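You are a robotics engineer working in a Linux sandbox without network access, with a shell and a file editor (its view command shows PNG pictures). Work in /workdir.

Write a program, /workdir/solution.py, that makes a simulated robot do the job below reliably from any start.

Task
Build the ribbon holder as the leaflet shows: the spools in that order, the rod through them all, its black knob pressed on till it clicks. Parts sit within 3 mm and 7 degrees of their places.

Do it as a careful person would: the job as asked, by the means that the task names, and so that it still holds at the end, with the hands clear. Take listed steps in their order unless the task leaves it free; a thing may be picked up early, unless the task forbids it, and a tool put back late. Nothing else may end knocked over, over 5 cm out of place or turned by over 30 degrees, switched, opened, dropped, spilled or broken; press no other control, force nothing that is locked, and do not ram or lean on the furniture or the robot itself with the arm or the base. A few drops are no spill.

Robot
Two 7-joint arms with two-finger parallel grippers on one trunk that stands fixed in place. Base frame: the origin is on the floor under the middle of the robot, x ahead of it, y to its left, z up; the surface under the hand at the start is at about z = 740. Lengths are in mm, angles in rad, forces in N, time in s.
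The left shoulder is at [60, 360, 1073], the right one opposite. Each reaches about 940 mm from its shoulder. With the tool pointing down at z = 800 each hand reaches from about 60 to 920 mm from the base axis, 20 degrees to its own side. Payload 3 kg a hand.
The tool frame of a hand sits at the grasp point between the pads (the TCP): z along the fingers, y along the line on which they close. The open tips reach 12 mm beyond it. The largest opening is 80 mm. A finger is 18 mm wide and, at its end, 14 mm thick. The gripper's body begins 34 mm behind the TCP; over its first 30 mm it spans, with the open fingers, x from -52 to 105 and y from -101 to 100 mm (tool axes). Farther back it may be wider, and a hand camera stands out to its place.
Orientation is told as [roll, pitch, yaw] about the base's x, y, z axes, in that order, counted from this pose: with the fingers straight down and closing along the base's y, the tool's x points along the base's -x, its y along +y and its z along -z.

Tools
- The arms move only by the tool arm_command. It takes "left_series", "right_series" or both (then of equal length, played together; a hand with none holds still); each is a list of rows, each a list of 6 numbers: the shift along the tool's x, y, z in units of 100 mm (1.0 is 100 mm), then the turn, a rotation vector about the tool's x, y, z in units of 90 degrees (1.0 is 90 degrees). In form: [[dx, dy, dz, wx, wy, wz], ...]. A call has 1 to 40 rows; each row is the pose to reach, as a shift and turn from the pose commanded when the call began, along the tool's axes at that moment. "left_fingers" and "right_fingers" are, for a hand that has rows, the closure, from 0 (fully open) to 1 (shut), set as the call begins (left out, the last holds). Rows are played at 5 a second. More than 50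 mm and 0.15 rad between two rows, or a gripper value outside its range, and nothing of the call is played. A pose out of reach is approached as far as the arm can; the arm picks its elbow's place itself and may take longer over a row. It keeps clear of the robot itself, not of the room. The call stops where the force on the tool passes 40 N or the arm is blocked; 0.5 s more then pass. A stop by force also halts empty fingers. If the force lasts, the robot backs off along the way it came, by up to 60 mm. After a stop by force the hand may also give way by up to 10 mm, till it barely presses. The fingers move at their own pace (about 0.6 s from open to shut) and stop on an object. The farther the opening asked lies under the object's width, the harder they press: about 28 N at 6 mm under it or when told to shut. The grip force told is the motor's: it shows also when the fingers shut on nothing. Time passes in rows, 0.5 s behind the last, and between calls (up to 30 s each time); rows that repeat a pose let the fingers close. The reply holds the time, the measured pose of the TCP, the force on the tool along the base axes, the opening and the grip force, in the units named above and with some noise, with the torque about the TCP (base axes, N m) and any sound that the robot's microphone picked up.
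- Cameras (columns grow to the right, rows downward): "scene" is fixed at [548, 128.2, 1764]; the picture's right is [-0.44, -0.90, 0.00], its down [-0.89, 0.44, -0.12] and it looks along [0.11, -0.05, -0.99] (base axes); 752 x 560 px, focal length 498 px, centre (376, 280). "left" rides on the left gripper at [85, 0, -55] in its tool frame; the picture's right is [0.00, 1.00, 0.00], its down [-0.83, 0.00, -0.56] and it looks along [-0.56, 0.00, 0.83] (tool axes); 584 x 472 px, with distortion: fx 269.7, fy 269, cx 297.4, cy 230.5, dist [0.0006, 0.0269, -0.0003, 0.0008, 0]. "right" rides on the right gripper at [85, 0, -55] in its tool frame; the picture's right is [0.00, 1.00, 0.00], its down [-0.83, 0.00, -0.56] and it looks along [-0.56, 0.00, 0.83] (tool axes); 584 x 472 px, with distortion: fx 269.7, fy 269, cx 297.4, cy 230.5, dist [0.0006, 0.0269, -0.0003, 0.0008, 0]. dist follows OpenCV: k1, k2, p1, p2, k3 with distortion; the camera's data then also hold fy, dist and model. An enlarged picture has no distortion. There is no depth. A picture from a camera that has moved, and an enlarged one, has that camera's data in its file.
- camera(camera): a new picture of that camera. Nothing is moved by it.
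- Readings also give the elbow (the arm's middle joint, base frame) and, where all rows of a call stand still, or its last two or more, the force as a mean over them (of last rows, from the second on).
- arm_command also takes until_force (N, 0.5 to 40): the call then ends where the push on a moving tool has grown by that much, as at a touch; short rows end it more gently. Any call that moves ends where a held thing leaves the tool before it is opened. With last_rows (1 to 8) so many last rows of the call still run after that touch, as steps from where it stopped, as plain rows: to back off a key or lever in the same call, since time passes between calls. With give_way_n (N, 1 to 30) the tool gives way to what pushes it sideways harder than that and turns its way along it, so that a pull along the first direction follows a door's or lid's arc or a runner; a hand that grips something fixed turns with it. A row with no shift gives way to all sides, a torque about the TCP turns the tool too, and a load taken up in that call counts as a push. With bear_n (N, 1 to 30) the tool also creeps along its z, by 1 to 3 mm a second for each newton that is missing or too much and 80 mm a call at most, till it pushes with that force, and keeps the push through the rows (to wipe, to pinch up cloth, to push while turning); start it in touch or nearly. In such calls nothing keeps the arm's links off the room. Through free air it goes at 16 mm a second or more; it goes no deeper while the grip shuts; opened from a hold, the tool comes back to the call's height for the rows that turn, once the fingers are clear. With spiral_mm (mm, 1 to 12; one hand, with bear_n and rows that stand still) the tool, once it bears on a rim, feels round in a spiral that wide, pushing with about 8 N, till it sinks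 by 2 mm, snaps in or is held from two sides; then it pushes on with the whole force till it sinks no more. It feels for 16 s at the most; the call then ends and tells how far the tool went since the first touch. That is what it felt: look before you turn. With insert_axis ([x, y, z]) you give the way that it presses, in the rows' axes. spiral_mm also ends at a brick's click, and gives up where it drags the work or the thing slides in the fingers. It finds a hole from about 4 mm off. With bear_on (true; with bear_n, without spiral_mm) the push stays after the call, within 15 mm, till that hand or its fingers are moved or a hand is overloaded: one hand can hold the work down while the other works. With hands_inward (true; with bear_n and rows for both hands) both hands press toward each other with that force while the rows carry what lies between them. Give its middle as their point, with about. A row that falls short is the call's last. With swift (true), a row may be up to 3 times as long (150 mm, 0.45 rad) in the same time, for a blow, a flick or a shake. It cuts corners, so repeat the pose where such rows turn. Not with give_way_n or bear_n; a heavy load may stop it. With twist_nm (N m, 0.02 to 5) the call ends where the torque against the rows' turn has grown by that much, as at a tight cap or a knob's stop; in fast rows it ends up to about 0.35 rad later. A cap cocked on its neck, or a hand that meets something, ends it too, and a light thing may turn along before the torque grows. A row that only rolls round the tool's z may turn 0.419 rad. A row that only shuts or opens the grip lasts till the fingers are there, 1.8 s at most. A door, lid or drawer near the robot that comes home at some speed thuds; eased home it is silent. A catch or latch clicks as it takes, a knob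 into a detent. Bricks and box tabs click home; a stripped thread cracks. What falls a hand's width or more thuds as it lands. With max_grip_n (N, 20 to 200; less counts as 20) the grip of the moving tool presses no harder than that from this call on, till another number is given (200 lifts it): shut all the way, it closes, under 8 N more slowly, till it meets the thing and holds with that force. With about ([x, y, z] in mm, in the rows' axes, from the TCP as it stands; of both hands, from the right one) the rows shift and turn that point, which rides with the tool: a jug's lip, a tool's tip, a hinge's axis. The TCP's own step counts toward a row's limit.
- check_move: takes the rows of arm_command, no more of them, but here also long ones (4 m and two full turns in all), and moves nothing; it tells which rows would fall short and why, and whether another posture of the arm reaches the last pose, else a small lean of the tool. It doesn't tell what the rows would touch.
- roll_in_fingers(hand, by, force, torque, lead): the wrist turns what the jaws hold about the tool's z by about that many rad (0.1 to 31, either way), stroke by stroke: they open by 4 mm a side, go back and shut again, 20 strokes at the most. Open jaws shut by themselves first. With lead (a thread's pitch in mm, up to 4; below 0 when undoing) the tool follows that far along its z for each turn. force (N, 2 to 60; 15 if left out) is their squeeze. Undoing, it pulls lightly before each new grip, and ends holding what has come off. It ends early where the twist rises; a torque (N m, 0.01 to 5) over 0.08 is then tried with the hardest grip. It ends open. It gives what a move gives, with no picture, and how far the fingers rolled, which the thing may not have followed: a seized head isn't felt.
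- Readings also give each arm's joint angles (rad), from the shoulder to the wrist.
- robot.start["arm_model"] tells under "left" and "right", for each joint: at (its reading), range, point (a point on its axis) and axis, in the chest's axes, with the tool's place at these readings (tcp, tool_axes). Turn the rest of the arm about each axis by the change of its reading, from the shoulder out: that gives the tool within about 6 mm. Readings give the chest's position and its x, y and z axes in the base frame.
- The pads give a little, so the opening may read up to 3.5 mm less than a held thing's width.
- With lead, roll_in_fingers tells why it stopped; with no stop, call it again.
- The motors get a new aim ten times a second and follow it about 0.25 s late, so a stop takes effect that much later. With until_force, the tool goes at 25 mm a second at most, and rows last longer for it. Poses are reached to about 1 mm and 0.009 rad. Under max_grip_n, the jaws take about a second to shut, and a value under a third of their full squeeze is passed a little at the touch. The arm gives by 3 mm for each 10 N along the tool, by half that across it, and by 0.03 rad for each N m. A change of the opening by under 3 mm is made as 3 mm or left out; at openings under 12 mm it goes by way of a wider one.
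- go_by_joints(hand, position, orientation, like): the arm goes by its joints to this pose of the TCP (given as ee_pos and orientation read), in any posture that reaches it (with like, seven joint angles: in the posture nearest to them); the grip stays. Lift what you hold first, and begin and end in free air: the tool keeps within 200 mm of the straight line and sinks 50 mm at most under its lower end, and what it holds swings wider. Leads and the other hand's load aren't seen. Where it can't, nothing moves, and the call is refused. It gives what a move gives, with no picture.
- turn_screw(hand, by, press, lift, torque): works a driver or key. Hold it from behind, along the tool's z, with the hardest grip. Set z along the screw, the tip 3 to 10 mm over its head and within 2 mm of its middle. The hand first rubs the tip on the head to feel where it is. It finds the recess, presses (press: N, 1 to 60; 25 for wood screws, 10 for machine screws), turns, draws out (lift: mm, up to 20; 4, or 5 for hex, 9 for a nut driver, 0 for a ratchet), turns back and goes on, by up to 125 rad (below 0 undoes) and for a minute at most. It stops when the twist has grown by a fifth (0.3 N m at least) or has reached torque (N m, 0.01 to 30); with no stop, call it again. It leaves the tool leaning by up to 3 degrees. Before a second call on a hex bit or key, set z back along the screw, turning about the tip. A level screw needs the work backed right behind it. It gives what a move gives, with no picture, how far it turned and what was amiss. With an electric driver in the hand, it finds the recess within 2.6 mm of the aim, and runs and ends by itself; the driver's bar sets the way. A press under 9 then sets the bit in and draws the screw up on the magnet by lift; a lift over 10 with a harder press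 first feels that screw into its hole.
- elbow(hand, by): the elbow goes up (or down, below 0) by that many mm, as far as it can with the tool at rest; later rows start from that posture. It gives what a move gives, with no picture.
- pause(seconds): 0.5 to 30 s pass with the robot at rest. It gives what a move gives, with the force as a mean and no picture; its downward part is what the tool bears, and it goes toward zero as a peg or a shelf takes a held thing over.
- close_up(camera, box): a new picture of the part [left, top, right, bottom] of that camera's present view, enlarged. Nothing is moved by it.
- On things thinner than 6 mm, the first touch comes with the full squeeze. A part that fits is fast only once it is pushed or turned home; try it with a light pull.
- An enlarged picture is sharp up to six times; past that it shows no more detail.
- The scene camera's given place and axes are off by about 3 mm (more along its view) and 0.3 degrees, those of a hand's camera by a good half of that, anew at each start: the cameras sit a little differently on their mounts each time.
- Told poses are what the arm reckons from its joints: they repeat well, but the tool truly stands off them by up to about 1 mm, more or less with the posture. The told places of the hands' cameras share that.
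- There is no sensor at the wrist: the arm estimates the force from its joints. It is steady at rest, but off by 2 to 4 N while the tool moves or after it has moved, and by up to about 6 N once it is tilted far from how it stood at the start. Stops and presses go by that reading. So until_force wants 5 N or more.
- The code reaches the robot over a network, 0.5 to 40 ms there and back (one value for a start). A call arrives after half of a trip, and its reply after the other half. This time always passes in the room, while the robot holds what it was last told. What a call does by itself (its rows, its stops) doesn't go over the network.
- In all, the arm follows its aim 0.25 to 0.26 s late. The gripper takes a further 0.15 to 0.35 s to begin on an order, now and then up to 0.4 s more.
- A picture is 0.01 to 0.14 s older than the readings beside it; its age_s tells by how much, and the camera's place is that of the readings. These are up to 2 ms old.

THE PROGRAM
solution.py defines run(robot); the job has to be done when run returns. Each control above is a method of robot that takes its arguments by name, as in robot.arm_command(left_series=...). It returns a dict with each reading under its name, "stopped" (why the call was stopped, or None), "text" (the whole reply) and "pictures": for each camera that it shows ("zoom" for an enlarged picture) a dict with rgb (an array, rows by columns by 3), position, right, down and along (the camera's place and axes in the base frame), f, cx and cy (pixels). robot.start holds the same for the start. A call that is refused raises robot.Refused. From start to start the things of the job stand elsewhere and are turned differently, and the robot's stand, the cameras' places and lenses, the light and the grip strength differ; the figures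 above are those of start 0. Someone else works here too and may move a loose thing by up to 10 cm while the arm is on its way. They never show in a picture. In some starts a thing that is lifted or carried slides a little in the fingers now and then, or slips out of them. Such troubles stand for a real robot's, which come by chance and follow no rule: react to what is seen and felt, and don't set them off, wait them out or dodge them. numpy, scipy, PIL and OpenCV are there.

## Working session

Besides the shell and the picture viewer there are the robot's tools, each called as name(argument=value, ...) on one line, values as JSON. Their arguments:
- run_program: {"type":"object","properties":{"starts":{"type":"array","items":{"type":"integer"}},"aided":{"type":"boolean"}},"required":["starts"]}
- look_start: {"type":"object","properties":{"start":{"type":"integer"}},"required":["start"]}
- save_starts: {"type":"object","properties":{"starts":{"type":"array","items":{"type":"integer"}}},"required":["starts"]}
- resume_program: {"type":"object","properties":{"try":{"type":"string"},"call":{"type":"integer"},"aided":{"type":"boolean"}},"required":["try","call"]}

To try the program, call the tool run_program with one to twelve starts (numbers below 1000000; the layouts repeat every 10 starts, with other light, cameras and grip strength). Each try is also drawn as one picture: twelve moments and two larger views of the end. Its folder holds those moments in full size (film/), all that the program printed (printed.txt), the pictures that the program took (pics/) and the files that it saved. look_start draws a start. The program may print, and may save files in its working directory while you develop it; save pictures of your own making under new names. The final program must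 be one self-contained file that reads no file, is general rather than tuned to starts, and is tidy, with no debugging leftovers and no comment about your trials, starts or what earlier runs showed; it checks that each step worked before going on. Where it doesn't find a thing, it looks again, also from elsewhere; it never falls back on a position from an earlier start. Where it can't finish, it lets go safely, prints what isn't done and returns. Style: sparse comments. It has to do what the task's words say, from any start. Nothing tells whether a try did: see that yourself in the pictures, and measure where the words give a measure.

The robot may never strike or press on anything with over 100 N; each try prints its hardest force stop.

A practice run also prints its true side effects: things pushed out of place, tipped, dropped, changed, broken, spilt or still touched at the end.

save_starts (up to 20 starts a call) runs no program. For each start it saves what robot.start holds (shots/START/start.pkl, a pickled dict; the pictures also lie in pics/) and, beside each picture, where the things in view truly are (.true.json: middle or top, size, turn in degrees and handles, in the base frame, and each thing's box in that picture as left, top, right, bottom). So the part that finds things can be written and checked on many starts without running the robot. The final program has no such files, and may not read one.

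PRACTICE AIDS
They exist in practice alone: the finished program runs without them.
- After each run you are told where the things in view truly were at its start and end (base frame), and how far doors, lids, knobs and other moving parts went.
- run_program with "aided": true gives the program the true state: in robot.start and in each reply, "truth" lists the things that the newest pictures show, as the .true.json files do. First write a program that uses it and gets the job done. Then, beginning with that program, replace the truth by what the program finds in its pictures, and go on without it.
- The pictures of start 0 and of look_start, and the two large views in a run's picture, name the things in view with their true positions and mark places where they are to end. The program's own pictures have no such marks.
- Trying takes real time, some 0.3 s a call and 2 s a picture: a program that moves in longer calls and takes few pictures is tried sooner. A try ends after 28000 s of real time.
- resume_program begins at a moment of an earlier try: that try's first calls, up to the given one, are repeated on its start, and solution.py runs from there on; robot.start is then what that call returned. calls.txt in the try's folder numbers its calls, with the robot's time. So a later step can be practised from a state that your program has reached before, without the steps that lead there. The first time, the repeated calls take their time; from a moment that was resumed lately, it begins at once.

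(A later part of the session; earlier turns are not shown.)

```bash
cd /workdir && cat dev/src/35_bench.py dev/src/40_plan.py dev/src/45_site.py
```

```text
# ---------------------------------------------------------------- what lies where

CRADLES = Shape().solid((-8, -8, 19), (1, 8, 30)).solid((-8, -8, 163), (1, 8, 174))


class Part:
    def __init__(self, name, kind, place=None):
        self.name, self.kind, self.shape = name, kind, SHAPES[kind]
        self.place = place
        self.T, self.built = None, False


class Bench:
    """The parts, the boards and all else on the table."""

    def __init__(self, rig):
        self.rig = rig
        self.base = Part("base", "base")
        self.panels = [Part(f"{which} panel", "panel") for which in ("first", "second")]
        self.spools = [Part(f"{colour} spool", colour) for colour in SPOOL_COLOURS]
        self.rod = Part("rod", "rod", shift(98.5, 0, AXIS) @ LYING)
        self.knob = Part("knob", "knob", shift(-100.5, 0, AXIS) @ LYING)
        self.rail = Part("top rail", "rail", shift(0, 0, 83))
        self.boards = [Part(kind, kind) for kind in ("parts board", "reel board")]
        self.parts = [self.base, *self.panels, *self.spools, self.rod, self.knob, self.rail]
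        self.top = self.clutter = self.ground = None

    def things(self, *without):
        held = [arm.load.part for arm in self.rig.arms if arm.load]
        return [(p.shape, p.T) for p in self.parts if p.T is not None and p not in held and p not in without]

    def heights(self, *without):
        return raised(self.ground, self.things(*without))

    def mounted(self):
        return [p for p in self.parts if p.built and p.place is not None]

    def set_base(self, T):
        self.base.T = T
        for part in self.mounted():
            part.T = T @ part.place

    def map_table(self, view):
        self.top, _, self.clutter = read_table(view)
        self.ground = self.clutter

    def survey(self, view):
        """Finds the boards, then the parts; gives those that it misses."""
        self.map_table(view)
        for board in self.boards:
            if self.find(board, view):
                self.ground = raised(self.ground, [(board.shape, board.T)])
        order = [self.base, self.rail, *self.panels, *self.spools, self.rod, self.knob]
        missing = [part for part in order if not self.find(part, view)]
        if self.rod.T is not None:
            flat = aligned(self.rod.T, Z, self.rod.T[:3, 2] * (X + Y))
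            self.ground = raised(self.ground, [(CRADLES, aligned(flat, X, Z))])
        return missing

    def rest(self, part, T):
        """T at the height and slant that the things under the part give it."""
        heights = self.clutter if part in self.boards else self.heights(part)
        if part.kind in ("panel", "rail"):
            return rested(part.shape, T, ndimage.grey_erosion(heights, 2))
        middle = apply(T, part.shape.corners()).mean(0)
        level = np.median(heights[cells(apply(T, 0.5 * part.shape.corners()))])
        if part.kind == "base" or part in self.boards:
            level = TABLE
        elif part in self.spools and abs(T[2, 2]) < 0.5 and abs(level - TABLE - 15) < 3:
            level -= 9
        elif part is self.rod:
            if abs(self.clutter[cells(middle)] - TABLE) > 1 or abs(level - TABLE - 8) > 3:
                return rested(part.shape, T, ndimage.grey_erosion(heights, 2))
            level = TABLE + 13
        return shift(z=level - apply(T, part.shape.corners())[:, 2].min()) @ T

    def measure(self, part, view, prior, reach=8.0):
        """Fits a part that lies loose; gives its pose and how well the picture bears that out."""
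        others = [] if part in self.boards else self.things(part)
        near = view.eye[2] < 1400

        def borne_out(T, share):
            return T, share * min(1.0, filled(view, part.shape, T, others) / 0.6)

        T = prior
        for span in (reach, 4.0):
            T = self.rest(part, T)
            slant = 3.0 if near and np.abs(T[2, :3]).max() < 0.9995 else 0.2
            T, share = fit(alone(part.shape), T, [view], np.array([8, 8, 1.0, slant, slant, 10]), others, span)
        best = borne_out(T if near else self.rest(part, T), share)
        if best[1] < 0.8 and part not in self.boards:
            for start in (T, prior):
                T, share = borne_out(*fit(alone(part.shape), start, [view],
                                          np.array([8, 8, 12 if near else 2, 15, 15, 15]), others, reach))
                best = max(best, (T, share - 0.1), key=lambda b: b[1])
        return best

    def find(self, part, view, arm=None, least=0.5):
        """Searches a whole picture for a part, and looks closely at what may be it."""
        allowed = self.top & seen_cells(view) & ~morph(self.clutter > TABLE, cv2.MORPH_DILATE, 4)
        for other in self.boards + self.parts:
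            alike = other.shape.colours[0] == part.shape.colours[0] or (part is self.rod and other is self.rail)
            if alike and other is not part and other.T is not None:
                allowed &= silhouette(other.shape, other.T, view.eye) == 0
        heights = self.clutter if part in self.boards else self.heights(part)
        rough = [T for _, T in guesses(view, part.kind, heights, allowed)]
        best, near = (least, None), 0.6 * np.ptp(part.shape.corners(), axis=0).max()
        for _ in range(3):
            if not rough or best[0] > 0.75:
                break
            middles = np.array([apply(T, part.shape.corners()).mean(0) for T in rough])
            here = norm(middles - middles[0]) < near
            corners = np.vstack([apply(T, part.shape.corners()) for T, h in zip(rough, here) if h])
            close = self.rig.view(arm, np.vstack([corners - 10, corners + 10]))
            for k, T in enumerate(T for T, h in zip(rough, here) if h):
                T, share = self.measure(part, close, T)
                if part is self.base:
                    T = ruler_in_front(close, T)
                best = max(best, (share - 0.02 * k, T), key=lambda b: b[0])
            rough = [T for T, h in zip(rough, here) if not h]
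        if best[1] is not None:
            part.T = best[1]
        return best[1] is not None


def filled(view, shape, T, others):
    """The share of a part's own colour just inside its outline."""
    P, N, outer = shape.contour(apply(inv(T), view.eye))
    P = apply(T, (P - 2.5 * N)[outer])
    P = P[view.sees(P, others)]
    if len(P) < 8:
        return 0.0
    F = view.colour(view.sample(P[None], view.smooth(1.0)))[0]
    return float(np.mean(np.min([misfit(F, name) for name in shape.colours], 0) < 6))


def ruler_in_front(view, T):
    strip = np.linspace((-90, -39, 11), (90, -39, 11), 40)[None]
    return max((T, T @ turn(Z, 180)), key=lambda U: view.sample(apply(U, strip), view.chance("yellow")).mean())


# ---------------------------------------------------------------- planning

def lattice(lo, hi, step):
    """Points on the faces of a box."""
    P = np.stack(np.meshgrid(*(np.linspace(a, b, int(np.ceil((b - a) / step)) + 1) for a, b in zip(lo, hi))), -1)
    return P[np.any((P == lo) | (P == hi), -1)]


def finger_points(closed, opening):
    P = np.vstack([lattice((-9, closed / 2, -6), (9, opening / 2 + 14.5, 12), 7),
                   lattice((-10, opening / 2 + 14, -15), (10, opening / 2 + 21, -8), 10),
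                   lattice((-11, opening / 2 + 14, -34), (11, opening / 2 + 26, -19), 11)])
    return np.vstack([P, P * (1, -1, 1)])


def body_points():
    palm = lattice((-20, -102, -104), (20, 102, -34), 12)
    palm = palm[palm[:, 2] > -104]
    palm[:, 0] *= 1 + (-34 - palm[:, 2]) / 120 * (np.abs(palm[:, 1]) < 60)
    camera = apply(MOUNT, lattice((-14, -14, -25), (14, 14, 1), 14))
    around = np.stack([np.cos(np.arange(20) * np.pi / 10), np.sin(np.arange(20) * np.pi / 10), np.zeros(20)], -1)
    wrist = [around * r + z * Z for r, z in ((46, -110), (48, -135), (50, -160), (62, -207), (62, -260))]
    return np.vstack([palm, lattice((-52, -16, -81), (-28, 16, -45), 12), lattice((30, -13, -66), (76, 13, -62), 13),
                      camera, *wrist])


BODY = body_points()


class Space:
    """Tells how far a hand stays above a height map."""

    def __init__(self, heights):
        self.tight = cv2.dilate(heights, np.ones((3, 3), np.uint8))
        self.wide = cv2.dilate(heights, disc(10))

    def above(self, poses, points):
        P = apply(poses, points)
        at = cells(P)
        return (P[..., 2] - self.tight[at]).min(-1), (P[..., 2] - self.wide[at]).min(-1)

    def judge(self, poses, closed, opening):
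        """How far each tool pose has to rise to be clear, and the cost of its closeness to things."""
        fingers, fingers_wide = self.above(poses, finger_points(closed, opening))
        body, body_wide = self.above(poses, BODY)
        rise = np.maximum(np.maximum(1.8 - fingers, 4 - body), 0)
        return rise, np.clip((14 - body_wide - rise) / 10, 0, 2) ** 2 + np.clip(-(fingers_wide + rise) / 5, 0, 0.7)


class Hold:
    """A pair of faces (or a drum's axis) to grip: the frame's y is the closing line, its origin the pads' aim."""

    def __init__(self, frame, width, face, cost=0.0, spare=14.0):
        self.frame, self.width, self.cost, self.opening = frame, width, cost, width + spare
        self.face = np.vstack([lattice(lo, hi, 2) for lo, hi in face])
        self.full = 7.5 if np.ptp(self.face[:, :2]) == 0 else 32.0

    def bearing(self, grasps):
        """How much of the pads bears on the part, from 0 to 1."""
        P = apply(inv(grasps), self.face)
        inside = np.minimum(9 - np.abs(P[..., 0]), 9 - np.abs(P[..., 2] - 3))
        return np.minimum(np.clip(inside / 3, 0, 1).sum(-1) / self.full, 1)


HOLDS = {
    "base": [Hold(shift(x, 0, 11.5) @ turn(Z, 90), 35, [((x, -18, -3), (x, 18, 11))], abs(x) / 15, 8)
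             for x in (0, -PITCH, PITCH)],
    "panel": [Hold(shift(x), 48, [((-46, 0, -6), (32, 0, 6))], abs(x - 14) / 25) for x in (22, 14, 2, -14, -32)]
    + [Hold(shift(x), 48, [((-46, 0, -6), (32, 0, 6))], 1.5, 6) for x in (22, 2, -32)]
    + [Hold(shift(x, y) @ turn(X, 90), 12, [((-46, -24, 0), (32, 24, 0))], 1) for x in (20, 0) for y in (-12, 12)],
    "rail": [Hold(shift(x), 34, [((-100, 0, -6), (100, 0, 6))], abs(x) / 12) for x in (0, -20, 20, -40, 40)],
    "rod": [Hold(shift(z=z), 22, [((0, 0, -5), (0, 0, 9))]) for z in (1, -2)],
    "knob": [Hold(shift(z=z), 22, [((0, 0, -10), (0, 0, 7))]) for z in (2, 4, 6)],
    **{colour: [Hold(shift(), 50, [((0, 0, -11), (0, 0, 11))])] for colour in SPOOL_COLOURS}}
SWEEP = np.array([turn(Y, a) @ turn(Z, side) @ shift(z=-back)
                  for a in range(0, 360, 4) for side in (0, 180) for back in (3, 5.5)])
FLIPS = {"base": [], "rod": [], "knob": [], "panel": [X], "rail": [Z]}
STEEPEST = np.cos(np.radians(66))
RELEASE = 8.0


def spins(kind, T, rolls=(0,)):
    """The poses of a round part that look like T and have their y level, or rolled by these angles."""
    if SHAPES[kind].boxes:
        return [T]
    if abs(T[2, 2]) > 0.9:
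        return [T @ turn(Z, a) for a in range(0, 180, 15)]
    level = np.degrees(np.arctan2(T[2, 1], T[2, 0]))
    return [T @ turn(Z, level + roll) for roll in rolls]


def likenesses(kind, T):
    flipped = [T] + [T @ turn(axis, 180) for axis in FLIPS.get(kind, [X])]
    halves = [shift()] if SHAPES[kind].boxes else [shift(), turn(Z, 180)]
    return np.array([V @ half for U in flipped for V in spins(kind, U) for half in halves])


def tilt_of(T):
    return np.degrees(np.arctan2(T[..., 2, 0], -T[..., 2, 2]))


class Task:
    """Where a part is to go: the arms that may take it, its goals, the shifts it passes, and a cost by tool tilt."""

    def __init__(self, arms, goals, ways=((0, 0, 0),), tilts=(-90, 90), strictness=0.1):
        self.arms, self.goals, self.ways = arms, goals, [shift(*way) for way in ways]
        self.tilts, self.strictness = tilts, strictness

    def taste(self, poses):
        tilt = tilt_of(poses)
        return self.strictness * np.abs(tilt - np.clip(tilt, *self.tilts))


class Grip:
    """A way to hold a part: `grasp` is the tool's pose in the part's frame."""

    def __init__(self, arm, part, hold, grasp, source, goal=None, cost=0.0):
        self.arm, self.part, self.hold, self.grasp = arm, part, hold, grasp
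        self.source, self.goal, self.cost = source, goal, cost


def grasps(part, T, space):
    """For each hold: the part's poses, the grasps on them that are clear of all else, and their costs."""
    for hold in HOLDS[part.kind]:
        poses = np.array(spins(part.kind, T, (0, -15, 15, -30, 30)))
        sources, tools = np.repeat(poses, len(SWEEP), 0), (poses[:, None] @ hold.frame @ SWEEP).reshape(-1, 4, 4)
        keep = (-tools[:, 2, 2] > STEEPEST) & (np.abs(tools[:, 2, 1]) < 0.55)
        if not keep.any():
            continue
        sources, tools = sources[keep], tools[keep]
        rise, cost = space.judge(tools, hold.width, hold.opening)
        tools[:, 2, 3] += rise
        found = inv(sources) @ tools
        bearing = hold.bearing(found)
        keep = (bearing > 0.3) & (rise < 15)
        cost += hold.cost + 6 * (1 - bearing) ** 2 + 2 * (1 + tools[:, 2, 2]) + 4 * np.abs(tools[:, 2, 1])
        if keep.any():
            yield hold, sources[keep], found[keep], cost[keep]


def transfers(arms, part, T, task, here, there):
    """Grips that take a part from T to one of the task's goals, the best first."""
    goals = np.concatenate([likenesses(part.kind, goal) for goal in task.goals])
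    out, best = [], 40.0
    for hold, sources, found, floor in grasps(part, T, here):
        ends = goals[:, None] @ found
        floor = floor + 2 * (1 + ends[..., 2, 2]) + task.taste(ends)
        g, f = np.nonzero((-ends[..., 2, 2] > STEEPEST) & (floor < best))
        order = np.argsort(floor[g, f])
        for chunk in np.split(order, np.arange(150, len(order), 150)):
            if not len(chunk) or floor[g[chunk[0]], f[chunk[0]]] > best + 1:
                break
            cost = floor[g[chunk], f[chunk]]
            stations = np.array([way @ ends[g[chunk], f[chunk]] for way in task.ways])
            for poses in stations:
                rise, close = there.judge(poses, hold.width, hold.width + RELEASE)
                cost = cost + np.where(rise > 1.2, np.inf, close / len(stations) + rise ** 2)
            clear = np.isfinite(cost)
            for arm in arms if clear.any() else []:
                picks = sources[f[chunk[clear]]] @ found[f[chunk[clear]]]
                (first, q), *later = (arm.postures(poses) for poses in [picks, *stations[:, clear]])
                total = cost[clear] + first + np.mean([c for c, _ in later], 0) + gap_angles(arm.T, picks) / 150
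                total += np.abs(q[:, 6] - later[0][1][:, 6]) ** 2 / 12
                out += [Grip(arm, part, hold, found[f[k]], sources[f[k]], goals[g[k]], c)
                        for k, c in zip(chunk[clear], total) if c < 40]
                best = min(best, total.min())
    return sorted(out, key=lambda grip: grip.cost)


def gap_angles(T, poses):
    return np.degrees(norm(rotvec(poses @ inv(T))))


def routes(arm, start, end, space, points):
    """Ways over the things from one pose to another: turning either way round, as it goes or at one of the ends."""
    short = wrap(heading(end[:3, 1]) - heading(start[:3, 1]))
    out = []
    for yaw in (short, short - 360 * np.sign(short))[:1 + (abs(short) > 30)]:
        rest = pose(end[:3, 3], turn(Z, -yaw) @ end)
        distance, tilted = gap(start, rest)
        turns = int(max(abs(yaw), tilted) / 30) + 1
        together = np.linspace(0, 1, turns + 1)
        orders = [np.c_[together, together], np.c_[np.r_[0, together * 0 + 1], np.r_[0, together]],
                  np.c_[np.r_[together * 0, 1], np.r_[together, 1]]]
        for k, order in enumerate(orders[:1 + 2 * (turns > 1)]):
            path = np.array([pose(between(start, end, s)[:3, 3], turn(Z, yaw * t) @ between(start, rest, t))
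                             for s, t in order])
            fine = np.array([between(a, b, t) for a, b in zip(path, path[1:])
                             for t in np.linspace(0, 1, int(gap(a, b)[0] / 15) + 5)])
            path[:, 2, 3] = np.max(fine[:, 2, 3] + np.maximum(16 - space.above(fine, points)[1], 0))
            costs, joints = arm.postures(path)
            wrist = arm.joints[6] if gap(arm.T, start)[0] < 1 else joints[0, 6]
            wound = abs(joints[-1, 6] - wrist + np.radians(yaw)) > np.pi
            cost = np.minimum(costs[1:], 30).max() + abs(yaw) / 60 + 2 * (k > 0) + 12 * wound
            if path[0, 2, 3] < TABLE + 330:
                out.append((cost, list(path) + [end]))
    return [path for _, path in sorted(out, key=lambda route: route[0])[:4]]


# ---------------------------------------------------------------- room on the table

def elbow_room(bench, heights):
    """For each cell: how far the flat, open surface reaches round it."""
    flat = cv2.dilate(heights, disc(2)) == cv2.erode(heights, disc(2))
    usable = (bench.ground == heights) & (heights < TABLE + 9) & ndimage.binary_erosion(bench.top, iterations=10)
    return CELL * ndimage.distance_transform_edt(flat & usable)


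def inland(bench):
    """For each cell: how far it is from the table's edge."""
    return CELL * ndimage.distance_transform_edt(np.pad(bench.top, 1))[1:-1, 1:-1]


def footprint(part):
    """Points on the box round a part, in its own frame."""
    corners = part.shape.corners()
    return lattice(corners.min(0), corners.max(0), 16)


def sites(bench):
    """Places for the base at which the right hand can work at the rod's end and the left at the knob's."""
    left, right = bench.rig.arms
    poses = np.array([bench.base.T] + [shift(x, y, TABLE + 11) @ turn(Z, yaw) for x in range(600, 780, 10)
                                       for y in range(-300, 310, 10) for yaw in range(-120, -50, 10)])
    outline = footprint(bench.base)
    room = np.where(bench.ground == TABLE, elbow_room(bench, bench.ground), 0)[cells(apply(poses, outline))].min(-1)
    cost = np.maximum(20 - room, 0) / 10 + np.abs(wrap(heading(poses[:, :3, 0]) + 90)) / 30
    cost += np.maximum(150 - inland(bench)[cells(poses[:, :3, 3])], 0) / 30
    cost[0] -= 1
    poses, cost = poses[room > 7], cost[room > 7]
    for part in bench.parts[1:]:
        if part.T is not None:
            near = clearance(poses, bench.base, part)
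            cost += np.where(near < 10, 4 if part in bench.panels + [bench.knob] else 12, np.clip(2 - near / 25, 0, 2))
    space = Space(raised(bench.ground, [(bench.rail.shape, bench.rail.T)]))
    for arm, T, width in ((left, shift(-108, 0, AXIS + 1) @ tool(180, 60), 22),
                          (left, shift(-130, 0, AXIS + 1) @ tool(180, 60), 22),
                          (left, shift(58, 0, AXIS + 2) @ tool(180, 12), 50),
                          (right, shift(115, 0, AXIS + 3) @ tool(180, -24), 22),
                          (right, shift(220, 0, AXIS + 3) @ tool(180, -24), 22),
                          (right, shift(325, 0, AXIS + 3) @ tool(180, -24), 22)):
        rise, close = space.judge(poses @ T, width, width + RELEASE)
        cost += np.minimum(arm.postures(poses @ T)[0], 99) / 2 + close + 2 * rise
    order = np.argsort(cost)
    return poses[order], cost[order]


def clearance(poses, base, part):
    """How far a part lies from the base, with the base at each of these poses."""
    P = apply(inv(poses) @ part.T, footprint(part))
    return norm(np.maximum(np.abs(P[..., :2]) - base.shape.corners().max(0)[:2], 0)).min(-1)


def spots(bench, part, arms, site):
    """Free places to set a part down, handy for these arms and clear of the base's site."""
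    heights = raised(bench.heights(part), [(bench.base.shape, site)])
    room = elbow_room(bench, heights)
    lane = np.abs(apply(inv(site), PLANE.reshape(-1, 3))[:, 1]).reshape(room.shape) < 70
    rest, headings = RESTS[part.kind][0]
    radius = np.sort(np.ptp(part.shape.corners(), axis=0))[1] / 2
    reach = np.min([norm(PLANE[..., :2] - arm.shoulder[:2]) for arm in arms], 0)
    cost = (np.maximum(radius + 60 - room, 0) / 15 + np.maximum(reach - 640, 0) / 40 + 1.5 * lane
            + norm(PLANE[..., :2] - part.T[:2, 3]) / 400 + np.maximum(170 - inland(bench), 0) / 30)
    cost[(room < radius + 14) | (reach > 800)] = np.inf
    middle = (part.shape.corners().min(0) + part.shape.corners().max(0)) / 2
    for _ in range(7):
        at = np.unravel_index(cost.argmin(), cost.shape)
        if np.isinf(cost[at]):
            return
        for yaw in range(0, headings[-1] + 1, 30):
            T = shift(*PLANE[at]) @ turn(Z, yaw) @ rest @ shift(*-middle)
            T[2, 3] += heights[at] - apply(T, part.shape.corners())[:, 2].min()
            if room[cells(apply(T, footprint(part)))].min() > 8:
                yield cost[at], T
        cost[norm(PLANE[..., :2] - PLANE[at][:2]) < 55] = np.inf


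def slides(bench, part):
    """Ways to draw a part to a better place under the shut fingertips: (arm, first pose, last pose), best first."""
    heights = bench.heights(part)
    space, under = Space(raised(heights, [(part.shape, part.T)])), underside(part.shape, part.T)
    middle = apply(part.T, part.shape.corners()).mean(0)
    step = cv2.dilate(heights, disc(6))
    room = CELL * ndimage.distance_transform_edt(heights < under[:, 2].max() + 3)
    size = np.sort(np.ptp(part.shape.corners(), axis=0))[1] / 2
    inside, out = ndimage.binary_erosion(bench.top, iterations=8), []
    for arm in bench.rig.arms:
        away = unit((middle - arm.shoulder) * (X + Y))
        spots_on_top = [middle - away * size * k for k in (0, 0.3, 0.6)]
        starts = np.array([shift(*p[:2], TABLE) @ tool(heading(away) + 180 + yaw, tilt) @ shift(-9 * np.sign(tilt), 0, -12)
                           for p in spots_on_top for tilt in (20, 30, 40, 48) for yaw in (-25, 0, 25)])
        starts[:, 2, 3] += 1.8 - space.above(starts, finger_points(0, 0))[0]
        cost = arm.postures(starts)[0] + space.judge(starts, 0, 0)[0] * 5 + np.repeat([0, 1, 3], 12)
        start = starts[cost.argmin()]
        for length in (30, 60, 90, 130) if cost.min() < 60 else ():
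            for way in (turn(Z, a)[:3, 0] * length for a in range(0, 360, 15)):
                sweep = under + np.linspace(0.2, 1, 9)[:, None, None] * way
                blocked = np.mean(step[cells(sweep)] > np.maximum(under[:, 2] + 3, step[cells(under)].max()))
                end = shift(*way) @ start
                if blocked == 0 and inside[cells(sweep)].all():
                    far = max(norm((middle + way - arm.shoulder)[:2]) - 760, 0) / 10
                    tight = max(40 - room[cells(under + way)].min(), 0) / 8
                    out.append((cost.min() / 4 + far + tight + length / 100, arm, start, end))
    return [slide[1:] for slide in sorted(out, key=lambda slide: slide[0])]
```

```bash
cd /workdir && cat dev/src/50_handle.py
```

```text
# ---------------------------------------------------------------- handling

HOVER = 70.0
FAIR = 7.0


class Handler:
    """Finds, takes, carries and sets down parts."""

    def __init__(self, rig, bench):
        self.rig, self.bench = rig, bench
        self.site = None

    def outline(self, grip):
        """Points on a hand and on what it holds."""
        points = [BODY, finger_points(0, 80)]
        if grip:
            points.append(apply(inv(grip.grasp), footprint(grip.part)))
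        return np.vstack(points)

    def route(self, arm, T, onward=()):
        """A way to T from which the arm can also go on by one of the onward ways."""
        for way in routes(arm, arm.T, T, Space(self.bench.heights()), self.outline(arm.load)):
            if onward and arm.reaches(way + onward[0]):
                return way
            if arm.reaches(way) and (not onward or any(arm.reaches(way + rest) for rest in onward[1:])):
                return way
        return None

    def go(self, arm, T, opening=None, onward=()):
        way = self.route(arm, T, onward) or self.route(arm, T)
        if way is None:
            cost, joints = arm.postures(T[None])
            high = shift(z=max(0, TABLE + 240 - T[2, 3])) @ T
            arm.move(shift(z=max(0, TABLE + 240 - arm.T[2, 3])) @ arm.T)
            arm.swing(high, joints[0] if np.isfinite(cost[0]) else arm.joints)
            way = [T]
        arm.move(*way, opening=opening)

    def park(self, *arms):
        for arm in arms:
            if gap(arm.T, arm.home)[0] > 20:
                self.go(arm, arm.home)

    def peer(self, arm, point, distance=230.0):
        """Points a hand's camera at a place from above; gives the picture."""
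        poses = np.array([shift(*point) @ tool(yaw, tilt) @ MOUNT @ shift(z=-distance) @ inv(MOUNT)
                          for yaw in range(-90, 91, 30) for tilt in (-10, 5, 20, 34)])
        rise, _ = Space(self.bench.heights()).judge(shift(z=-30) @ poses, 0, 80)
        cost = arm.postures(poses)[0] + 9 * rise + np.abs(tilt_of(poses) - 25) / 30 + gap_angles(arm.T, poses) / 90
        if not cost.min() < 60:
            raise Trouble(f"the {arm.side} hand cannot look there")
        self.park(self.rig.other(arm))
        self.go(arm, poses[cost.argmin()])
        return self.rig.view(arm)

    def nearer(self, point):
        return min(self.rig.arms, key=lambda arm: norm(arm.shoulder - point))

    def search(self, part):
        """Looks for a part from above with the arms aside, then with the hands' cameras all over the table."""
        last = part.T
        self.park(*self.rig.arms)
        if self.bench.find(part, self.rig.view()):
            return
        places = [(x, y, TABLE) for x in (660, 860) for y in (0, -260, 260, -520, 480)]
        for point in ([] if last is None else [last[:3, 3]]) + places:
            arm = self.nearer(point)
            try:
                if self.bench.find(part, self.peer(arm, point, 280), arm):
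                    return
            except Trouble:
                continue
        raise Trouble(f"the {part.name} is nowhere to be seen")

    def look(self, arm, part, view=None):
        """Measures a loose part with a hand's camera; false if it had to be sought from elsewhere."""
        view = view or self.rig.view(arm)
        T, share = self.bench.measure(part, view, part.T, 11)
        if share < 0.75 and self.bench.find(part, view, arm, max(share + 0.03, 0.55)):
            return True
        if share > 0.55:
            part.T = T
        else:
            self.search(part)
        return share > 0.55

    def options(self, part, task, T=None):
        space = Space(self.bench.heights(part))
        return transfers(task.arms, part, part.T if T is None else T, task, space, space)

    def carries(self, grip, task):
        """The ways from above a part, down to it, and with it to its goal."""
        pick, space = grip.source @ grip.grasp, Space(self.bench.heights(grip.part))
        stations = [way @ grip.goal @ grip.grasp for way in task.ways]
        return [[pick] + way + stations for way in routes(
            grip.arm, shift(z=HOVER) @ pick, shift(z=40) @ stations[0], space, self.outline(grip))[:3]]

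    def choose(self, grips, task):
        """The best grip for which the arm needs no change of posture."""
        tried = []
        for grip in grips:
            pick = grip.source @ grip.grasp
            ends = np.array([pick, grip.goal @ grip.grasp])
            if len(tried) > 5 or grip.cost > grips[0].cost + 6:
                break
            if not any(arm is grip.arm and max(gap(a, b)[1] for a, b in zip(ends, old)) < 20 for arm, old in tried):
                tried.append((grip.arm, ends))
                self.park(self.rig.other(grip.arm))
                if self.route(grip.arm, shift(z=HOVER) @ pick, self.carries(grip, task)):
                    return grip
        return grips[0]

    def pick(self, part, task):
        """Takes a part for a task; gives the arm that holds it."""
        arm, seen = None, False
        for _ in range(5):
            grips = self.options(part, task)
            if not grips:
                raise Trouble(f"there is no way to take the {part.name}")
            handy = [g for g in grips if g.arm is arm and gap(arm.T, g.source @ g.grasp)[1] < 15]
            if seen and handy and handy[0].cost < grips[0].cost + 3:
                grip = handy[0]
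                break
            grip = self.choose(grips, task)
            arm = grip.arm
            self.park(self.rig.other(arm))
            self.go(arm, shift(z=HOVER) @ grip.source @ grip.grasp, grip.hold.opening, self.carries(grip, task))
            seen = self.look(arm, part)
        else:
            raise Trouble(f"the {part.name} is never where it is expected")
        T = grip.source @ grip.grasp
        arm.move(shift(z=HOVER - 25) @ T, opening=grip.hold.opening)
        arm.feel(T, 10)
        if gap(arm.T, T)[0] > 3:
            raise Trouble(f"the fingers met something above the {part.name}")
        grip.grasp = inv(grip.source) @ arm.T
        arm.grip(0)
        if not -4.5 < arm.opening - grip.hold.width < 2.5:
            arm.grip(grip.hold.opening)
            raise Trouble(f"the fingers did not close on the {part.name}")
        grip.grasp = shift(*-grip.hold.frame[:3, 1] * (inv(grip.hold.frame) @ grip.grasp)[1, 3]) @ grip.grasp
        arm.load = grip
        arm.move(shift(z=20) @ arm.T, pace=10)
        return arm

    def feel_grip(self, arm):
        grip = arm.load
        if arm.opening < grip.hold.width - 6:
            grip.part.T, arm.load = arm.T @ inv(grip.grasp), None
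            raise Trouble(f"the {grip.part.name} slipped out of the fingers")

    def see_grip(self, arm, view):
        """Measures how the held part sits in the fingers."""
        self.feel_grip(arm)
        grip = arm.load
        depth = 0.3 if grip.part is self.bench.knob else 4
        spread, best = np.array([0.6, 4, depth, 5, 0.5, 0.5]), (None, 0.0)
        for nudge in (shift(), shift(z=8), shift(x=8), shift(x=-8), turn(Y, 15), turn(Y, -15)):
            best = max(best, fit(alone(grip.part.shape), arm.T @ nudge @ inv(grip.grasp), [view], spread,
                                 self.bench.things(), 5.5, (arm.T @ MOUNT)[:3, :3]), key=lambda f: f[1])
            if best[1] > 0.7:
                break
        if best[1] < 0.4:
            raise Trouble(f"the {grip.part.name} cannot be made out in the fingers")
        grip.grasp = inv(best[0]) @ arm.T

    def let_go(self, arm):
        grip = arm.load
        grip.part.T = arm.T @ inv(grip.grasp)
        arm.grip(grip.hold.width + RELEASE)
        arm.load = None

    def set_down(self, arm):
        """Sets the held part down at its grip's goal, and looks where it came to lie."""
        grip = arm.load
        self.go(arm, shift(z=30) @ grip.goal @ grip.grasp)
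        self.see_grip(arm, self.rig.view(arm))
        arm.move(shift(z=12) @ grip.goal @ grip.grasp)
        arm.feel(shift(z=-4) @ grip.goal @ grip.grasp, 7)
        self.feel_grip(arm)
        self.let_go(arm)
        arm.move(shift(z=HOVER) @ arm.T)
        self.look(arm, grip.part)

    def put_away(self, arm):
        """Sets the held part down at the nearest free place that suits the grip."""
        grip, space = arm.load, Space(self.bench.heights())
        places = [grip.source] + [T for _, T in spots(self.bench, grip.part, [arm], self.site)]
        goals = np.concatenate([likenesses(grip.part.kind, T) for T in places])
        tools = goals @ grip.grasp
        cost = (arm.postures(tools)[0] + 3 * space.judge(tools, grip.hold.width, grip.hold.width + RELEASE)[0]
                + 40 * (-tools[:, 2, 2] < STEEPEST) + gap_angles(arm.T, tools) / 90
                + norm(tools[:, :3, 3] - arm.T[:3, 3]) / 200)
        grip.goal = goals[cost.argmin()]
        self.set_down(arm)

    def drag(self, part):
        """Draws a part that the fingers cannot get round to a better place."""
        for looked in (False, True):
            ways = slides(self.bench, part)
            if not ways:
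                raise Trouble(f"the {part.name} can be neither taken nor drawn nearer")
            arm, start, end = ways[0]
            self.park(self.rig.other(arm))
            self.go(arm, shift(z=40 if looked else HOVER) @ start, 0 if looked else 60, [[start, end]])
            if not looked and not self.look(arm, part):
                return
        arm.feel(shift(z=-12) @ start, 6)
        way = end[:3, 3] - start[:3, 3]
        arm.command(arm.steps([shift(*way - 1.5 * Z) @ arm.T], 6))
        arm.move(shift(z=HOVER) @ arm.T)
        arm.grip(60)
        part.T = shift(*way) @ part.T
        self.look(arm, part)

    def restage(self, part, task=None, limit=np.inf):
        """Moves a loose part to a free place, from which it can be taken for its task at under this cost."""
        choices = []
        for cost, T in spots(self.bench, part, task.arms if task else self.rig.arms, self.site):
            onward = [grip.cost for grip in self.options(part, task, T)[:1]] if task else [0]
            if onward and onward[0] < limit:
                choices.append((cost + onward[0], T))
        best = (np.inf, None)
        for cost, T in sorted(choices, key=lambda choice: choice[0])[:30]:
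            if cost < best[0] - 1:
                step = Task(self.rig.arms, [T])
                best = min([best] + [(cost + g.cost, step) for g in self.options(part, step)[:1]], key=lambda b: b[0])
        if best[1]:
            self.set_down(self.pick(part, best[1]))
        return best[1] is not None

    def fetch(self, part, task):
        """Takes a part for a task, by way of other places where it lies badly for that."""
        for _ in range(4):
            cost = min([grip.cost for grip in self.options(part, task)[:1]] + [np.inf])
            if cost < FAIR or not (self.restage(part, task, cost - 3) or np.isinf(cost) and self.loosen(part)):
                break
        return self.pick(part, task)

    def loosen(self, part):
        self.drag(part)
        return True
```

```bash
cd /workdir && cat dev/src/60_job.py dev/hooks.py dev/build.sh dev/resume.sh dev/lg.sh dev/setup.py dev/sub.py
```

```text
# ---------------------------------------------------------------- the job

class Builder(Handler):
    """The leaflet's steps."""

    def prepare(self):
        rig, bench = self.rig, self.bench
        rig.scene_white = white_of(rig.lenses["scene"]["rgb"])
        for arm in rig.arms:
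            arm.white = white_of(rig.lenses[arm.side]["rgb"])
            mount, share = true_mount(rig.lenses[arm.side], arm.white, arm.opening)
            arm.mount = mount if share > 0.5 else MOUNT
            arm.move(arm.home, pace=45)
        view = rig.view()
        rig.scene_white = view.white = white_of(view.rgb)
        bench.map_table(view)
        if not bench.find(bench.base, view):
            self.search(bench.base)
        from_above = bench.base.T
        arm = self.nearer(from_above[:3, 3])
        self.look(arm, bench.base, self.peer(arm, from_above[:3, 3]))
        error = (bench.base.T - from_above)[:3, 3] * (X + Y)
        if norm(error) < 15:
            rig.scene_T = view.T = shift(*error) @ view.T
        self.park(arm)
        for part in bench.survey(view):
            self.search(part)

    def lay_base(self):
        bench = self.bench
        poses, _ = sites(bench)
        self.site = poses[0]
        if gap(self.site, bench.base.T)[0] < 1e-3:
            bench.base.built = True
            return
        for part in bench.parts[1:]:
            if clearance(poses[:1], bench.base, part)[0] < 10:
                task = self.task(part, self.site) if part in bench.panels + [bench.knob] else None
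                if not (task and self.restage(part, task)) and not self.restage(part):
                    self.drag(part)
        self.set_down(self.fetch(bench.base, Task(self.rig.arms, [self.site])))
        if gap(self.site, bench.base.T)[0] > 8:
            raise Trouble("the base did not come to lie at its place")
        bench.base.built = True

    def task(self, part, base):
        bench, rig, along = self.bench, self.rig, base[:3, 0]
        if part in bench.panels:
            taken = [p.place[0, 3] for p in bench.panels if p.built]
            return Task(rig.arms, [base @ shift(x, 0, 45) @ LYING for x in (-SLOT, SLOT) if x not in taken],
                        tilts=(-48, 42), strictness=0.2)
        goals = [base @ part.place]
        if part is bench.rod:
            return Task([rig.right], goals, [along * d for d in (205, 110, 17)], (-24, -20), 2)
        if part is bench.knob:
            return Task([rig.left], goals, [along * d for d in (-25, 0)])
        return Task(rig.arms, goals, tilts=(24, 32) if part is bench.rail else (0, 20))

    def see_base(self, view, held=(), panels=False):
        """Measures the holder by its base, or by base and panels together."""
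        bench = self.bench
        firm = [p for p in bench.panels if p.built and panels]
        T = bench.base.T
        prior = shift(T[0, 3], T[1, 3], TABLE + 11) @ turn(Z, heading(T[:3, 0]))
        T, share = fit(alone(bench.base.shape) + [(p.shape, p.place) for p in firm], prior, [view],
                       np.array([5, 5, 1.5, 0.1, 0.1, 3]), bench.things(bench.base, *firm) + list(held), 5.5)
        if share < 0.45:
            raise Trouble("the base is not where it was")
        bench.set_base(T)

    def sight(self, arm, points=None):
        """Measures the held part and the holder in one picture."""
        view, part = self.rig.view(arm, points), arm.load.part
        self.see_grip(arm, view)
        self.see_base(view, [(part.shape, arm.T @ inv(arm.load.grasp))], part not in self.bench.spools)

    def take(self, part):
        """Fetches a part for its place; gives the arm, and the tool's pose with the part that far from its place."""
        bench = self.bench
        arm = self.fetch(part, self.task(part, bench.base.T))
        place = inv(bench.base.T) @ arm.load.goal
        if part in bench.panels:
            part.place = shift(SLOT * np.sign(place[0, 3]), 0, 45) @ LYING
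        return arm, lambda x=0.0, y=0.0, z=0.0: bench.base.T @ shift(x, y, z) @ place @ arm.load.grasp

    def lower(self, part, depth, clear):
        """Lowers a part by `depth` into its seat; from `clear` above that it passes over all else."""
        arm, aim = self.take(part)
        snug = part not in self.bench.spools
        self.go(arm, aim(z=clear), onward=[[aim()]])
        for _ in range(3):
            self.sight(arm)
            arm.move(aim(z=clear))
            arm.feel(aim(z=depth + 8), 10)
            if snug:
                self.sight(arm)
            arm.settle(aim(z=depth + 3))
            arm.feel(aim(z=-7 if snug else -5), 20 if snug else 13, 2.5)
            self.feel_grip(arm)
            if arm.T[2, 3] - aim()[2, 3] > 1.5:
                arm.worm(-Z, 20 if snug else 10, 2)
            if snug:
                self.see_grip(arm, self.rig.view(arm))
            if arm.T[2, 3] - aim()[2, 3] < 2:
                break
            arm.move(shift(z=aim(z=clear)[2, 3] - arm.T[2, 3]) @ arm.T, pace=10)
        else:
            raise Trouble(f"the {part.name} does not go into its seat")
        self.let_go(arm)
        arm.move(shift(z=60) @ arm.T)
        self.confirm(part, self.rig.view(arm))

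    def offset(self, part, view):
        """How far a part sits from its place (mm, degrees), and how well the picture bears that out."""
        prior = self.bench.base.T @ part.place
        T, share = fit(alone(part.shape), prior, [view], np.array([3, 3, 3, 4, 4, 4]), self.bench.things(part), 5.5)
        error, ray = (T - prior)[:3, 3], unit(prior[:3, 3] - view.eye)
        turned = gap(T, prior)[1] if part.shape.boxes else angle(T[:3, 2], prior[:3, 2])
        return norm(error - 0.6 * (error @ ray) * ray), turned, share

    def confirm(self, part, view):
        self.see_base(view)
        distance, turned, share = self.offset(part, view)
        if distance > 2.8 or turned > 6 or share < 0.45:
            raise Trouble(f"the {part.name} does not sit in its place")
        part.built, part.T = True, self.bench.base.T @ part.place

    def thread_rod(self):
        rod = self.bench.rod
        arm, aim = self.take(rod)
        self.go(arm, aim(215, 0, 25), onward=[[aim(205), aim(17)]])
        self.sight(arm)
        arm.move(aim(210))
        for _ in range(2):
            self.sight(arm, apply(self.bench.base.T, [(SLOT, -50, -10), (SLOT, 50, 90)]))
            arm.settle(aim(200))
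        arm.feel(aim(17), 9)
        self.feel_grip(arm)
        if gap(arm.T, aim(17))[0] > 4:
            arm.move(aim(210), pace=15)
            raise Trouble("the rod does not go through")
        self.let_go(arm)
        rod.built, rod.T = True, self.bench.base.T @ rod.place
        arm.move(self.behind_rod(32))
        arm.grip(0)
        arm.feel(self.behind_rod(-4), 7, 3)

    def behind_rod(self, distance):
        """The right tool's pose with its shut fingertips that far behind the seated rod's head."""
        return self.bench.base.T @ shift(107.5 + distance, 0, AXIS) @ tool(180, -24) @ shift(9, 0, -12)

    def press_knob(self):
        knob, right = self.bench.knob, self.rig.right
        arm, aim = self.take(knob)
        self.go(arm, aim(-22, 0, 30), onward=[[aim(-22), aim()]])
        self.go(right, self.behind_rod(25), 0)
        right.feel(self.behind_rod(-4), 6, 3)
        self.sight(arm)
        arm.move(aim(-4, 0, 26))
        arm.feel(aim(-4, 0, 3), 5, 1.5)
        ray = unit(arm.T[:3, 3] - (arm.T @ MOUNT)[:3, 3])
        lower = arm.T[2, 3] - aim(z=15)[2, 3]
        arm.load.grasp = inv(shift(*-lower * ray / ray[2]) @ arm.T @ inv(arm.load.grasp)) @ arm.T
        arm.move(aim(-4, 0, 20), aim(-20, 0, 20), aim(-20), pace=15)
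        self.sight(arm)
        arm.settle(aim(-17))
        for force, far in ((10, 6), (20, 14), (30, 22)):
            reply = arm.feel(aim(far), force, 2)
            print(force, reply["text"][-130:], (inv(self.bench.base.T) @ arm.T @ inv(arm.load.grasp))[:3, 3])
            self.sight(arm)
        self.let_go(arm)
        arm.move(shift(z=50) @ arm.T)
        right.move(self.behind_rod(15), shift(z=60) @ self.behind_rod(15))
        self.confirm(knob, self.rig.view(arm, apply(self.bench.base.T, 1.3 * self.bench.base.shape.corners())))

    def audit(self):
        """With the arms aside: finds the holder, checks what is mounted and finds what lies loose."""
        bench = self.bench
        self.park(*self.rig.arms)
        view = self.rig.view(None, apply(bench.base.T, 1.25 * bench.base.shape.corners() + 30 * Z))
        try:
            self.see_base(view)
        except Trouble:
            self.search(bench.base)
            bench.set_base(bench.base.T)
            view = self.rig.view(None, apply(bench.base.T, 1.25 * bench.base.shape.corners() + 30 * Z))
        whole = self.rig.view()
        for part in bench.parts[1:]:
            if part.built:
                continue
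            if part.T is not None:
                T, share = bench.measure(part, whole, part.T, 5.5)
                if share > 0.6:
                    continue
            self.search(part)

    def recover(self):
        """Frees both hands and takes stock anew."""
        for arm in self.rig.arms:
            if arm.load:
                arm.grip(0)
                try:
                    self.feel_grip(arm)
                    arm.move(shift(z=40) @ arm.T, pace=15)
                    self.put_away(arm)
                except Trouble as why:
                    print(why)
            if gap(arm.T, arm.home)[0] > 20:
                arm.move(shift(z=max(0, TABLE + 130 - arm.T[2, 3])) @ arm.T, pace=15)
        self.audit()

    def steps(self):
        bench = self.bench
        return ([(bench.base, self.lay_base)]
                + [(panel, lambda p=panel: self.lower(p, 12, 40)) for panel in bench.panels]
                + [(spool, lambda p=spool: self.lower(p, 9, 62)) for spool in bench.spools]
                + [(bench.rod, self.thread_rod), (bench.knob, self.press_knob),
                   (bench.rail, lambda: self.lower(bench.rail, 12, 35))])

    def build(self):
        bench = self.bench
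        self.prepare()
        for k, spool in enumerate(bench.spools):
            spool.place = shift((k - 2) * PITCH, 0, AXIS) @ LYING
        troubles = 0
        while troubles < 4:
            todo = [step for part, step in self.steps() if not part.built]
            if not todo:
                break
            try:
                todo[0]()
            except Trouble as why:
                print(why)
                troubles += 1
                self.recover()
        self.park(*self.rig.arms)


def run(robot):
    rig = Rig(robot)
    Builder(rig, Bench(rig)).build()


# ================= dev hooks
import pickle as _pk, time as _tm, traceback as _tb, io as _io
np.set_printoptions(precision=1, suppress=True, linewidth=200)
_L = open('log.txt', 'w', buffering=1); _S = {'n': 0, 'k': 0, 'depth': 0, 'b': None, 't0': _tm.time()}
def _log(*a): print('%3d' % _S['n'], ' ' * _S['depth'], *a, file=_L)
def _pp(T): return '%s y%.1f t%.1f' % (T[:3, 3], wrap(heading(T[:3, 1]) - 90), tilt_of(T))
def _d(a, b):
    return '%s %s' % (a[:3, 3] - b[:3, 3], np.degrees(rotvec(a @ inv(b))))
_call = Rig.call
def _c(self, name, **a):
    r = _call(self, name, **a); _S['n'] += 1
    if r.get('stopped'): 'as was asked' in r['stopped'] or _log('STOP', r['stopped'][:90])
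    for l in r['text'].split('\n'):
        if 'sound' in l or 'click' in l or 'thud' in l: _log('SOUND', l)
    if name == 'go_by_joints': _log('SWING')
    return r
Rig.call = _c
def _r(self, path):
    reply = self.rig.robot.check_move(**{f"{self.side}_series": self.rows(path)}); _S['n'] += 1
    ok = not any("fall short" in key for key in reply)
    if not ok: _log('noreach', self.side, len(path), reply['text'].split('(')[1][:40])
    return ok
Arm.reaches = _r
_fit = fit
def fit(pieces, prior, views, spread, others=(), *a, **k):
    T, share = _fit(pieces, prior, views, spread, others, *a, **k)
    _S['last'] = (pieces, T, share, views[-1], others, prior)
    return T, share
def _shot(tag):
    pieces, T, share, view, others, prior = _S['last']
    if _S.get('view') is not view:
        _S['view'] = view; _S['im'] = (255 * (view.rgb[..., ::-1] / 255) ** .7).astype(np.uint8).copy()
    im = _S['im']
    for j, (shape, m) in enumerate(pieces):
        P, N, o = shape.contour(apply(inv(T @ m), view.eye)); P = apply(T @ m, P)
        if len(P):
            k = view.sees(P, list(others) + [(s, T @ mm) for i, (s, mm) in enumerate(pieces) if i != j])
            for uv, oo in zip(view.project(P[k]), o[k]):
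                cv2.circle(im, (int(uv[0] * 16), int(uv[1] * 16)), 16, (255, 0, 255) if oo else (255, 255, 0), -1, cv2.LINE_AA, 4)
    cv2.imwrite('f%03d.jpg' % _S['n'], im)
    _log(tag, '%.2f' % share, T[:3, 3], 'moved', _d(T, prior))
def _wrap(cls, name, before=None, after=None):
    f = getattr(cls, name)
    def g(self, *a, **k):
        if before: before(self, *a, **k)
        _S['depth'] += bool(before)
        try: r = f(self, *a, **k)
        except Trouble as e:
            if not getattr(e, 'told', 0): _log('TROUBLE in', name, e); e.told = 1
            raise
        finally: _S['depth'] -= bool(before)
        if after: after(self, r, *a, **k)
        return r
    setattr(cls, name, g)
def _nm(a): return ' '.join(getattr(x, 'name', None) or getattr(x, 'side', '') for x in a)
def _state(self, tag):
    b = self.bench
    st = dict(parts=[(p.T, p.built, p.place) for p in b.boards + b.parts], top=b.top, clutter=b.clutter, ground=b.ground, site=self.site,
              arms=[(a.mount, a.white) for a in self.rig.arms], scene=(self.rig.scene_T, self.rig.scene_white),
              start={k: v for k, v in _S['start'].items() if k != 'truth'})
    import gzip
    if not any(a.load for a in self.rig.arms):
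        with gzip.open('st%03d.pkl' % _S['n'], 'wb', compresslevel=1) as f: _pk.dump(st, f)
for _n in ('lay_base', 'lower', 'thread_rod', 'press_knob', 'recover'):
    if hasattr(Builder, _n):
        _wrap(Builder, _n, lambda s, *a, _n=_n, **k: (_log('==', _n, _nm(a), 'wall %d' % (_tm.time() - _S['t0'])), _state(s, _n)))
for _n in ('restage', 'drag', 'search'):
    _wrap(Handler, _n, lambda s, *a, _n=_n, **k: _log(_n, _nm(a)))
_wrap(Handler, 'pick', None, lambda s, arm, p, t: _log('picked', p.name, arm.side, 'c%.1f' % arm.load.cost, _pp(arm.load.source @ arm.load.grasp), '->', _pp(arm.load.goal @ arm.load.grasp), 'w%.1f' % arm.opening))
_wrap(Handler, 'look', None, lambda s, r, arm, p, *a: _shot('look ' + p.kind))
_wrap(Handler, 'see_grip', None, lambda s, r, arm, v: _shot('grip'))
_wrap(Builder, 'see_base', None, lambda s, r, *a: _shot('base'))
_wrap(Builder, 'offset', None, lambda s, r, p, *a: _shot('check ' + p.kind))
_wrap(Bench, 'find', None, lambda s, r, p, *a: _log('find', p.name, r and p.T[:3, 3], r and p.T[:3, 2 if p.shape.drums else 0]))
_wrap(Arm, 'feel', None, lambda s, r, T, *a: _log('feel', s.side, 'hit' if r['stopped'] else 'free', 'short', s.T[:3, 3] - T[:3, 3], 'F', np.array(r[s.side + '_wrist_force'])))
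_wrap(Arm, 'worm', lambda s, *a: _S.update(w=s.T), lambda s, r, *a: _log('worm', _d(s.T, _S['w']), 'F', s.read('wrist_force')))
_wrap(Builder, 'prepare', None, lambda s, r: _log('mounts', [_d(a.mount, MOUNT) for a in s.rig.arms]))
RESUME = None
_run = run
def run(robot):
    _S['start'] = dict(robot.start)
    if RESUME:
        import gzip, base64
        st = _pk.loads(gzip.decompress(base64.b64decode(RESUME[0]))); _S['start'] = st['start']; _S['n'] = RESUME[1]
        init = Rig.__init__
        def ini(self, robot):
            class R: start = st['start']
            init(self, R); self.robot = robot; self.reply.update(robot.start)
        Rig.__init__ = ini
        def prep(self):
            b = self.bench
            for p, (T, built, place) in zip(b.boards + b.parts, st['parts']): p.T, p.built, p.place = T, built, place
            b.top, b.clutter, b.ground, self.site = st['top'], st['clutter'], st['ground'], st['site']
            for a, (m, w) in zip(self.rig.arms, st['arms']): a.mount, a.white = m, w
            self.rig.scene_T, self.rig.scene_white = st['scene']
            b.base.built = b.base.built or RESUME[1] > 30 and self.site is not None and gap(self.site, b.base.T)[0] < 8
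        Builder.prepare = prep
    try: _run(robot)
    except Exception:
        _log(_tb.format_exc()[-500:]); print(_tb.format_exc()[-200:])
    _log('END wall %d' % (_tm.time() - _S['t0']))
#!/bin/bash
# build.sh [final | extra.py]
cd /workdir
if [ "$1" = final ]; then cat dev/src/*.py > solution.py; else cat dev/src/*.py dev/hooks.py $1 > solution.py; fi
python3 -m py_compile solution.py && wc -l solution.py
#!/bin/bash
# resume.sh RUN CALL [extra.py] : builds solution.py with the saved state of that call
cd /workdir
f=$(ls runs/$(printf %03d ${1%_*})_start$([[ $1 == *_* ]] && echo ${1#*_} || echo "*")/st$(printf %03d $2).pkl)
(cat dev/src/*.py dev/hooks.py; echo "RESUME = ('$(base64 -w0 $f)', $2)"; [ -n "$3" ] && cat $3) > solution.py
python3 -m py_compile solution.py && ls -la solution.py
#!/bin/bash
# lg.sh RUN [from-line] : condensed log
f=$(ls /workdir/runs/$(printf %03d ${1%_*})_start$([[ $1 == *_* ]] && echo ${1#*_} || echo "*")/log.txt)
grep -v "noreach\| base 0.[89]\| base 1.0\|look .* 0.[89]\|free short \[ *-\?0\.[0-9]* *-\?0\.[0-9]* *-\?0\.\|grip 0.[89].*moved \[ *-\?[01]\.[0-9]* *-\?[01]\.[0-9]* *-\?[01]\.\|it sank and" $f | tail -n +${2:-1} | sed 's/  */ /g' | cut -c1-${3:-125}

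def _setup(robot):
    import gzip, base64
    st = _pk.loads(gzip.decompress(base64.b64decode(RESUME[0])))
    class R: start = st['start']
    rig = Rig(R); rig.robot = robot; rig.reply.update(robot.start); b = Bench(rig); B = Builder(rig, b)
    for p, (T, built, place) in zip(b.boards + b.parts, st['parts']): p.T, p.built, p.place = T, built, place
    b.top, b.clutter, b.ground, B.site = st['top'], st['clutter'], st['ground'], st['site']
    for a, (m, w) in zip(rig.arms, st['arms']): a.mount, a.white = m, w
    rig.scene_T, rig.scene_white = st['scene']; _S['start'] = st['start']; _S['n'] = RESUME[1]
    return B, b, rig
def sub(p,a,b):
    import glob
    p=glob.glob('/workdir/dev/src/'+p+'*')[0] if p[0].isdigit() else '/workdir/dev/'+p
    s=open(p).read(); assert s.count(a)>=1,(p,a); open(p,'w').write(s.replace(a,b))
def cut(p,a,b,new):
    import glob
    p=glob.glob('/workdir/dev/src/'+p+'*')[0] if p[0].isdigit() else '/workdir/dev/'+p
    s=open(p).read(); i=s.index(a); j=s.index(b,i+1) if b else len(s); open(p,'w').write(s[:i]+new+s[j:])
```

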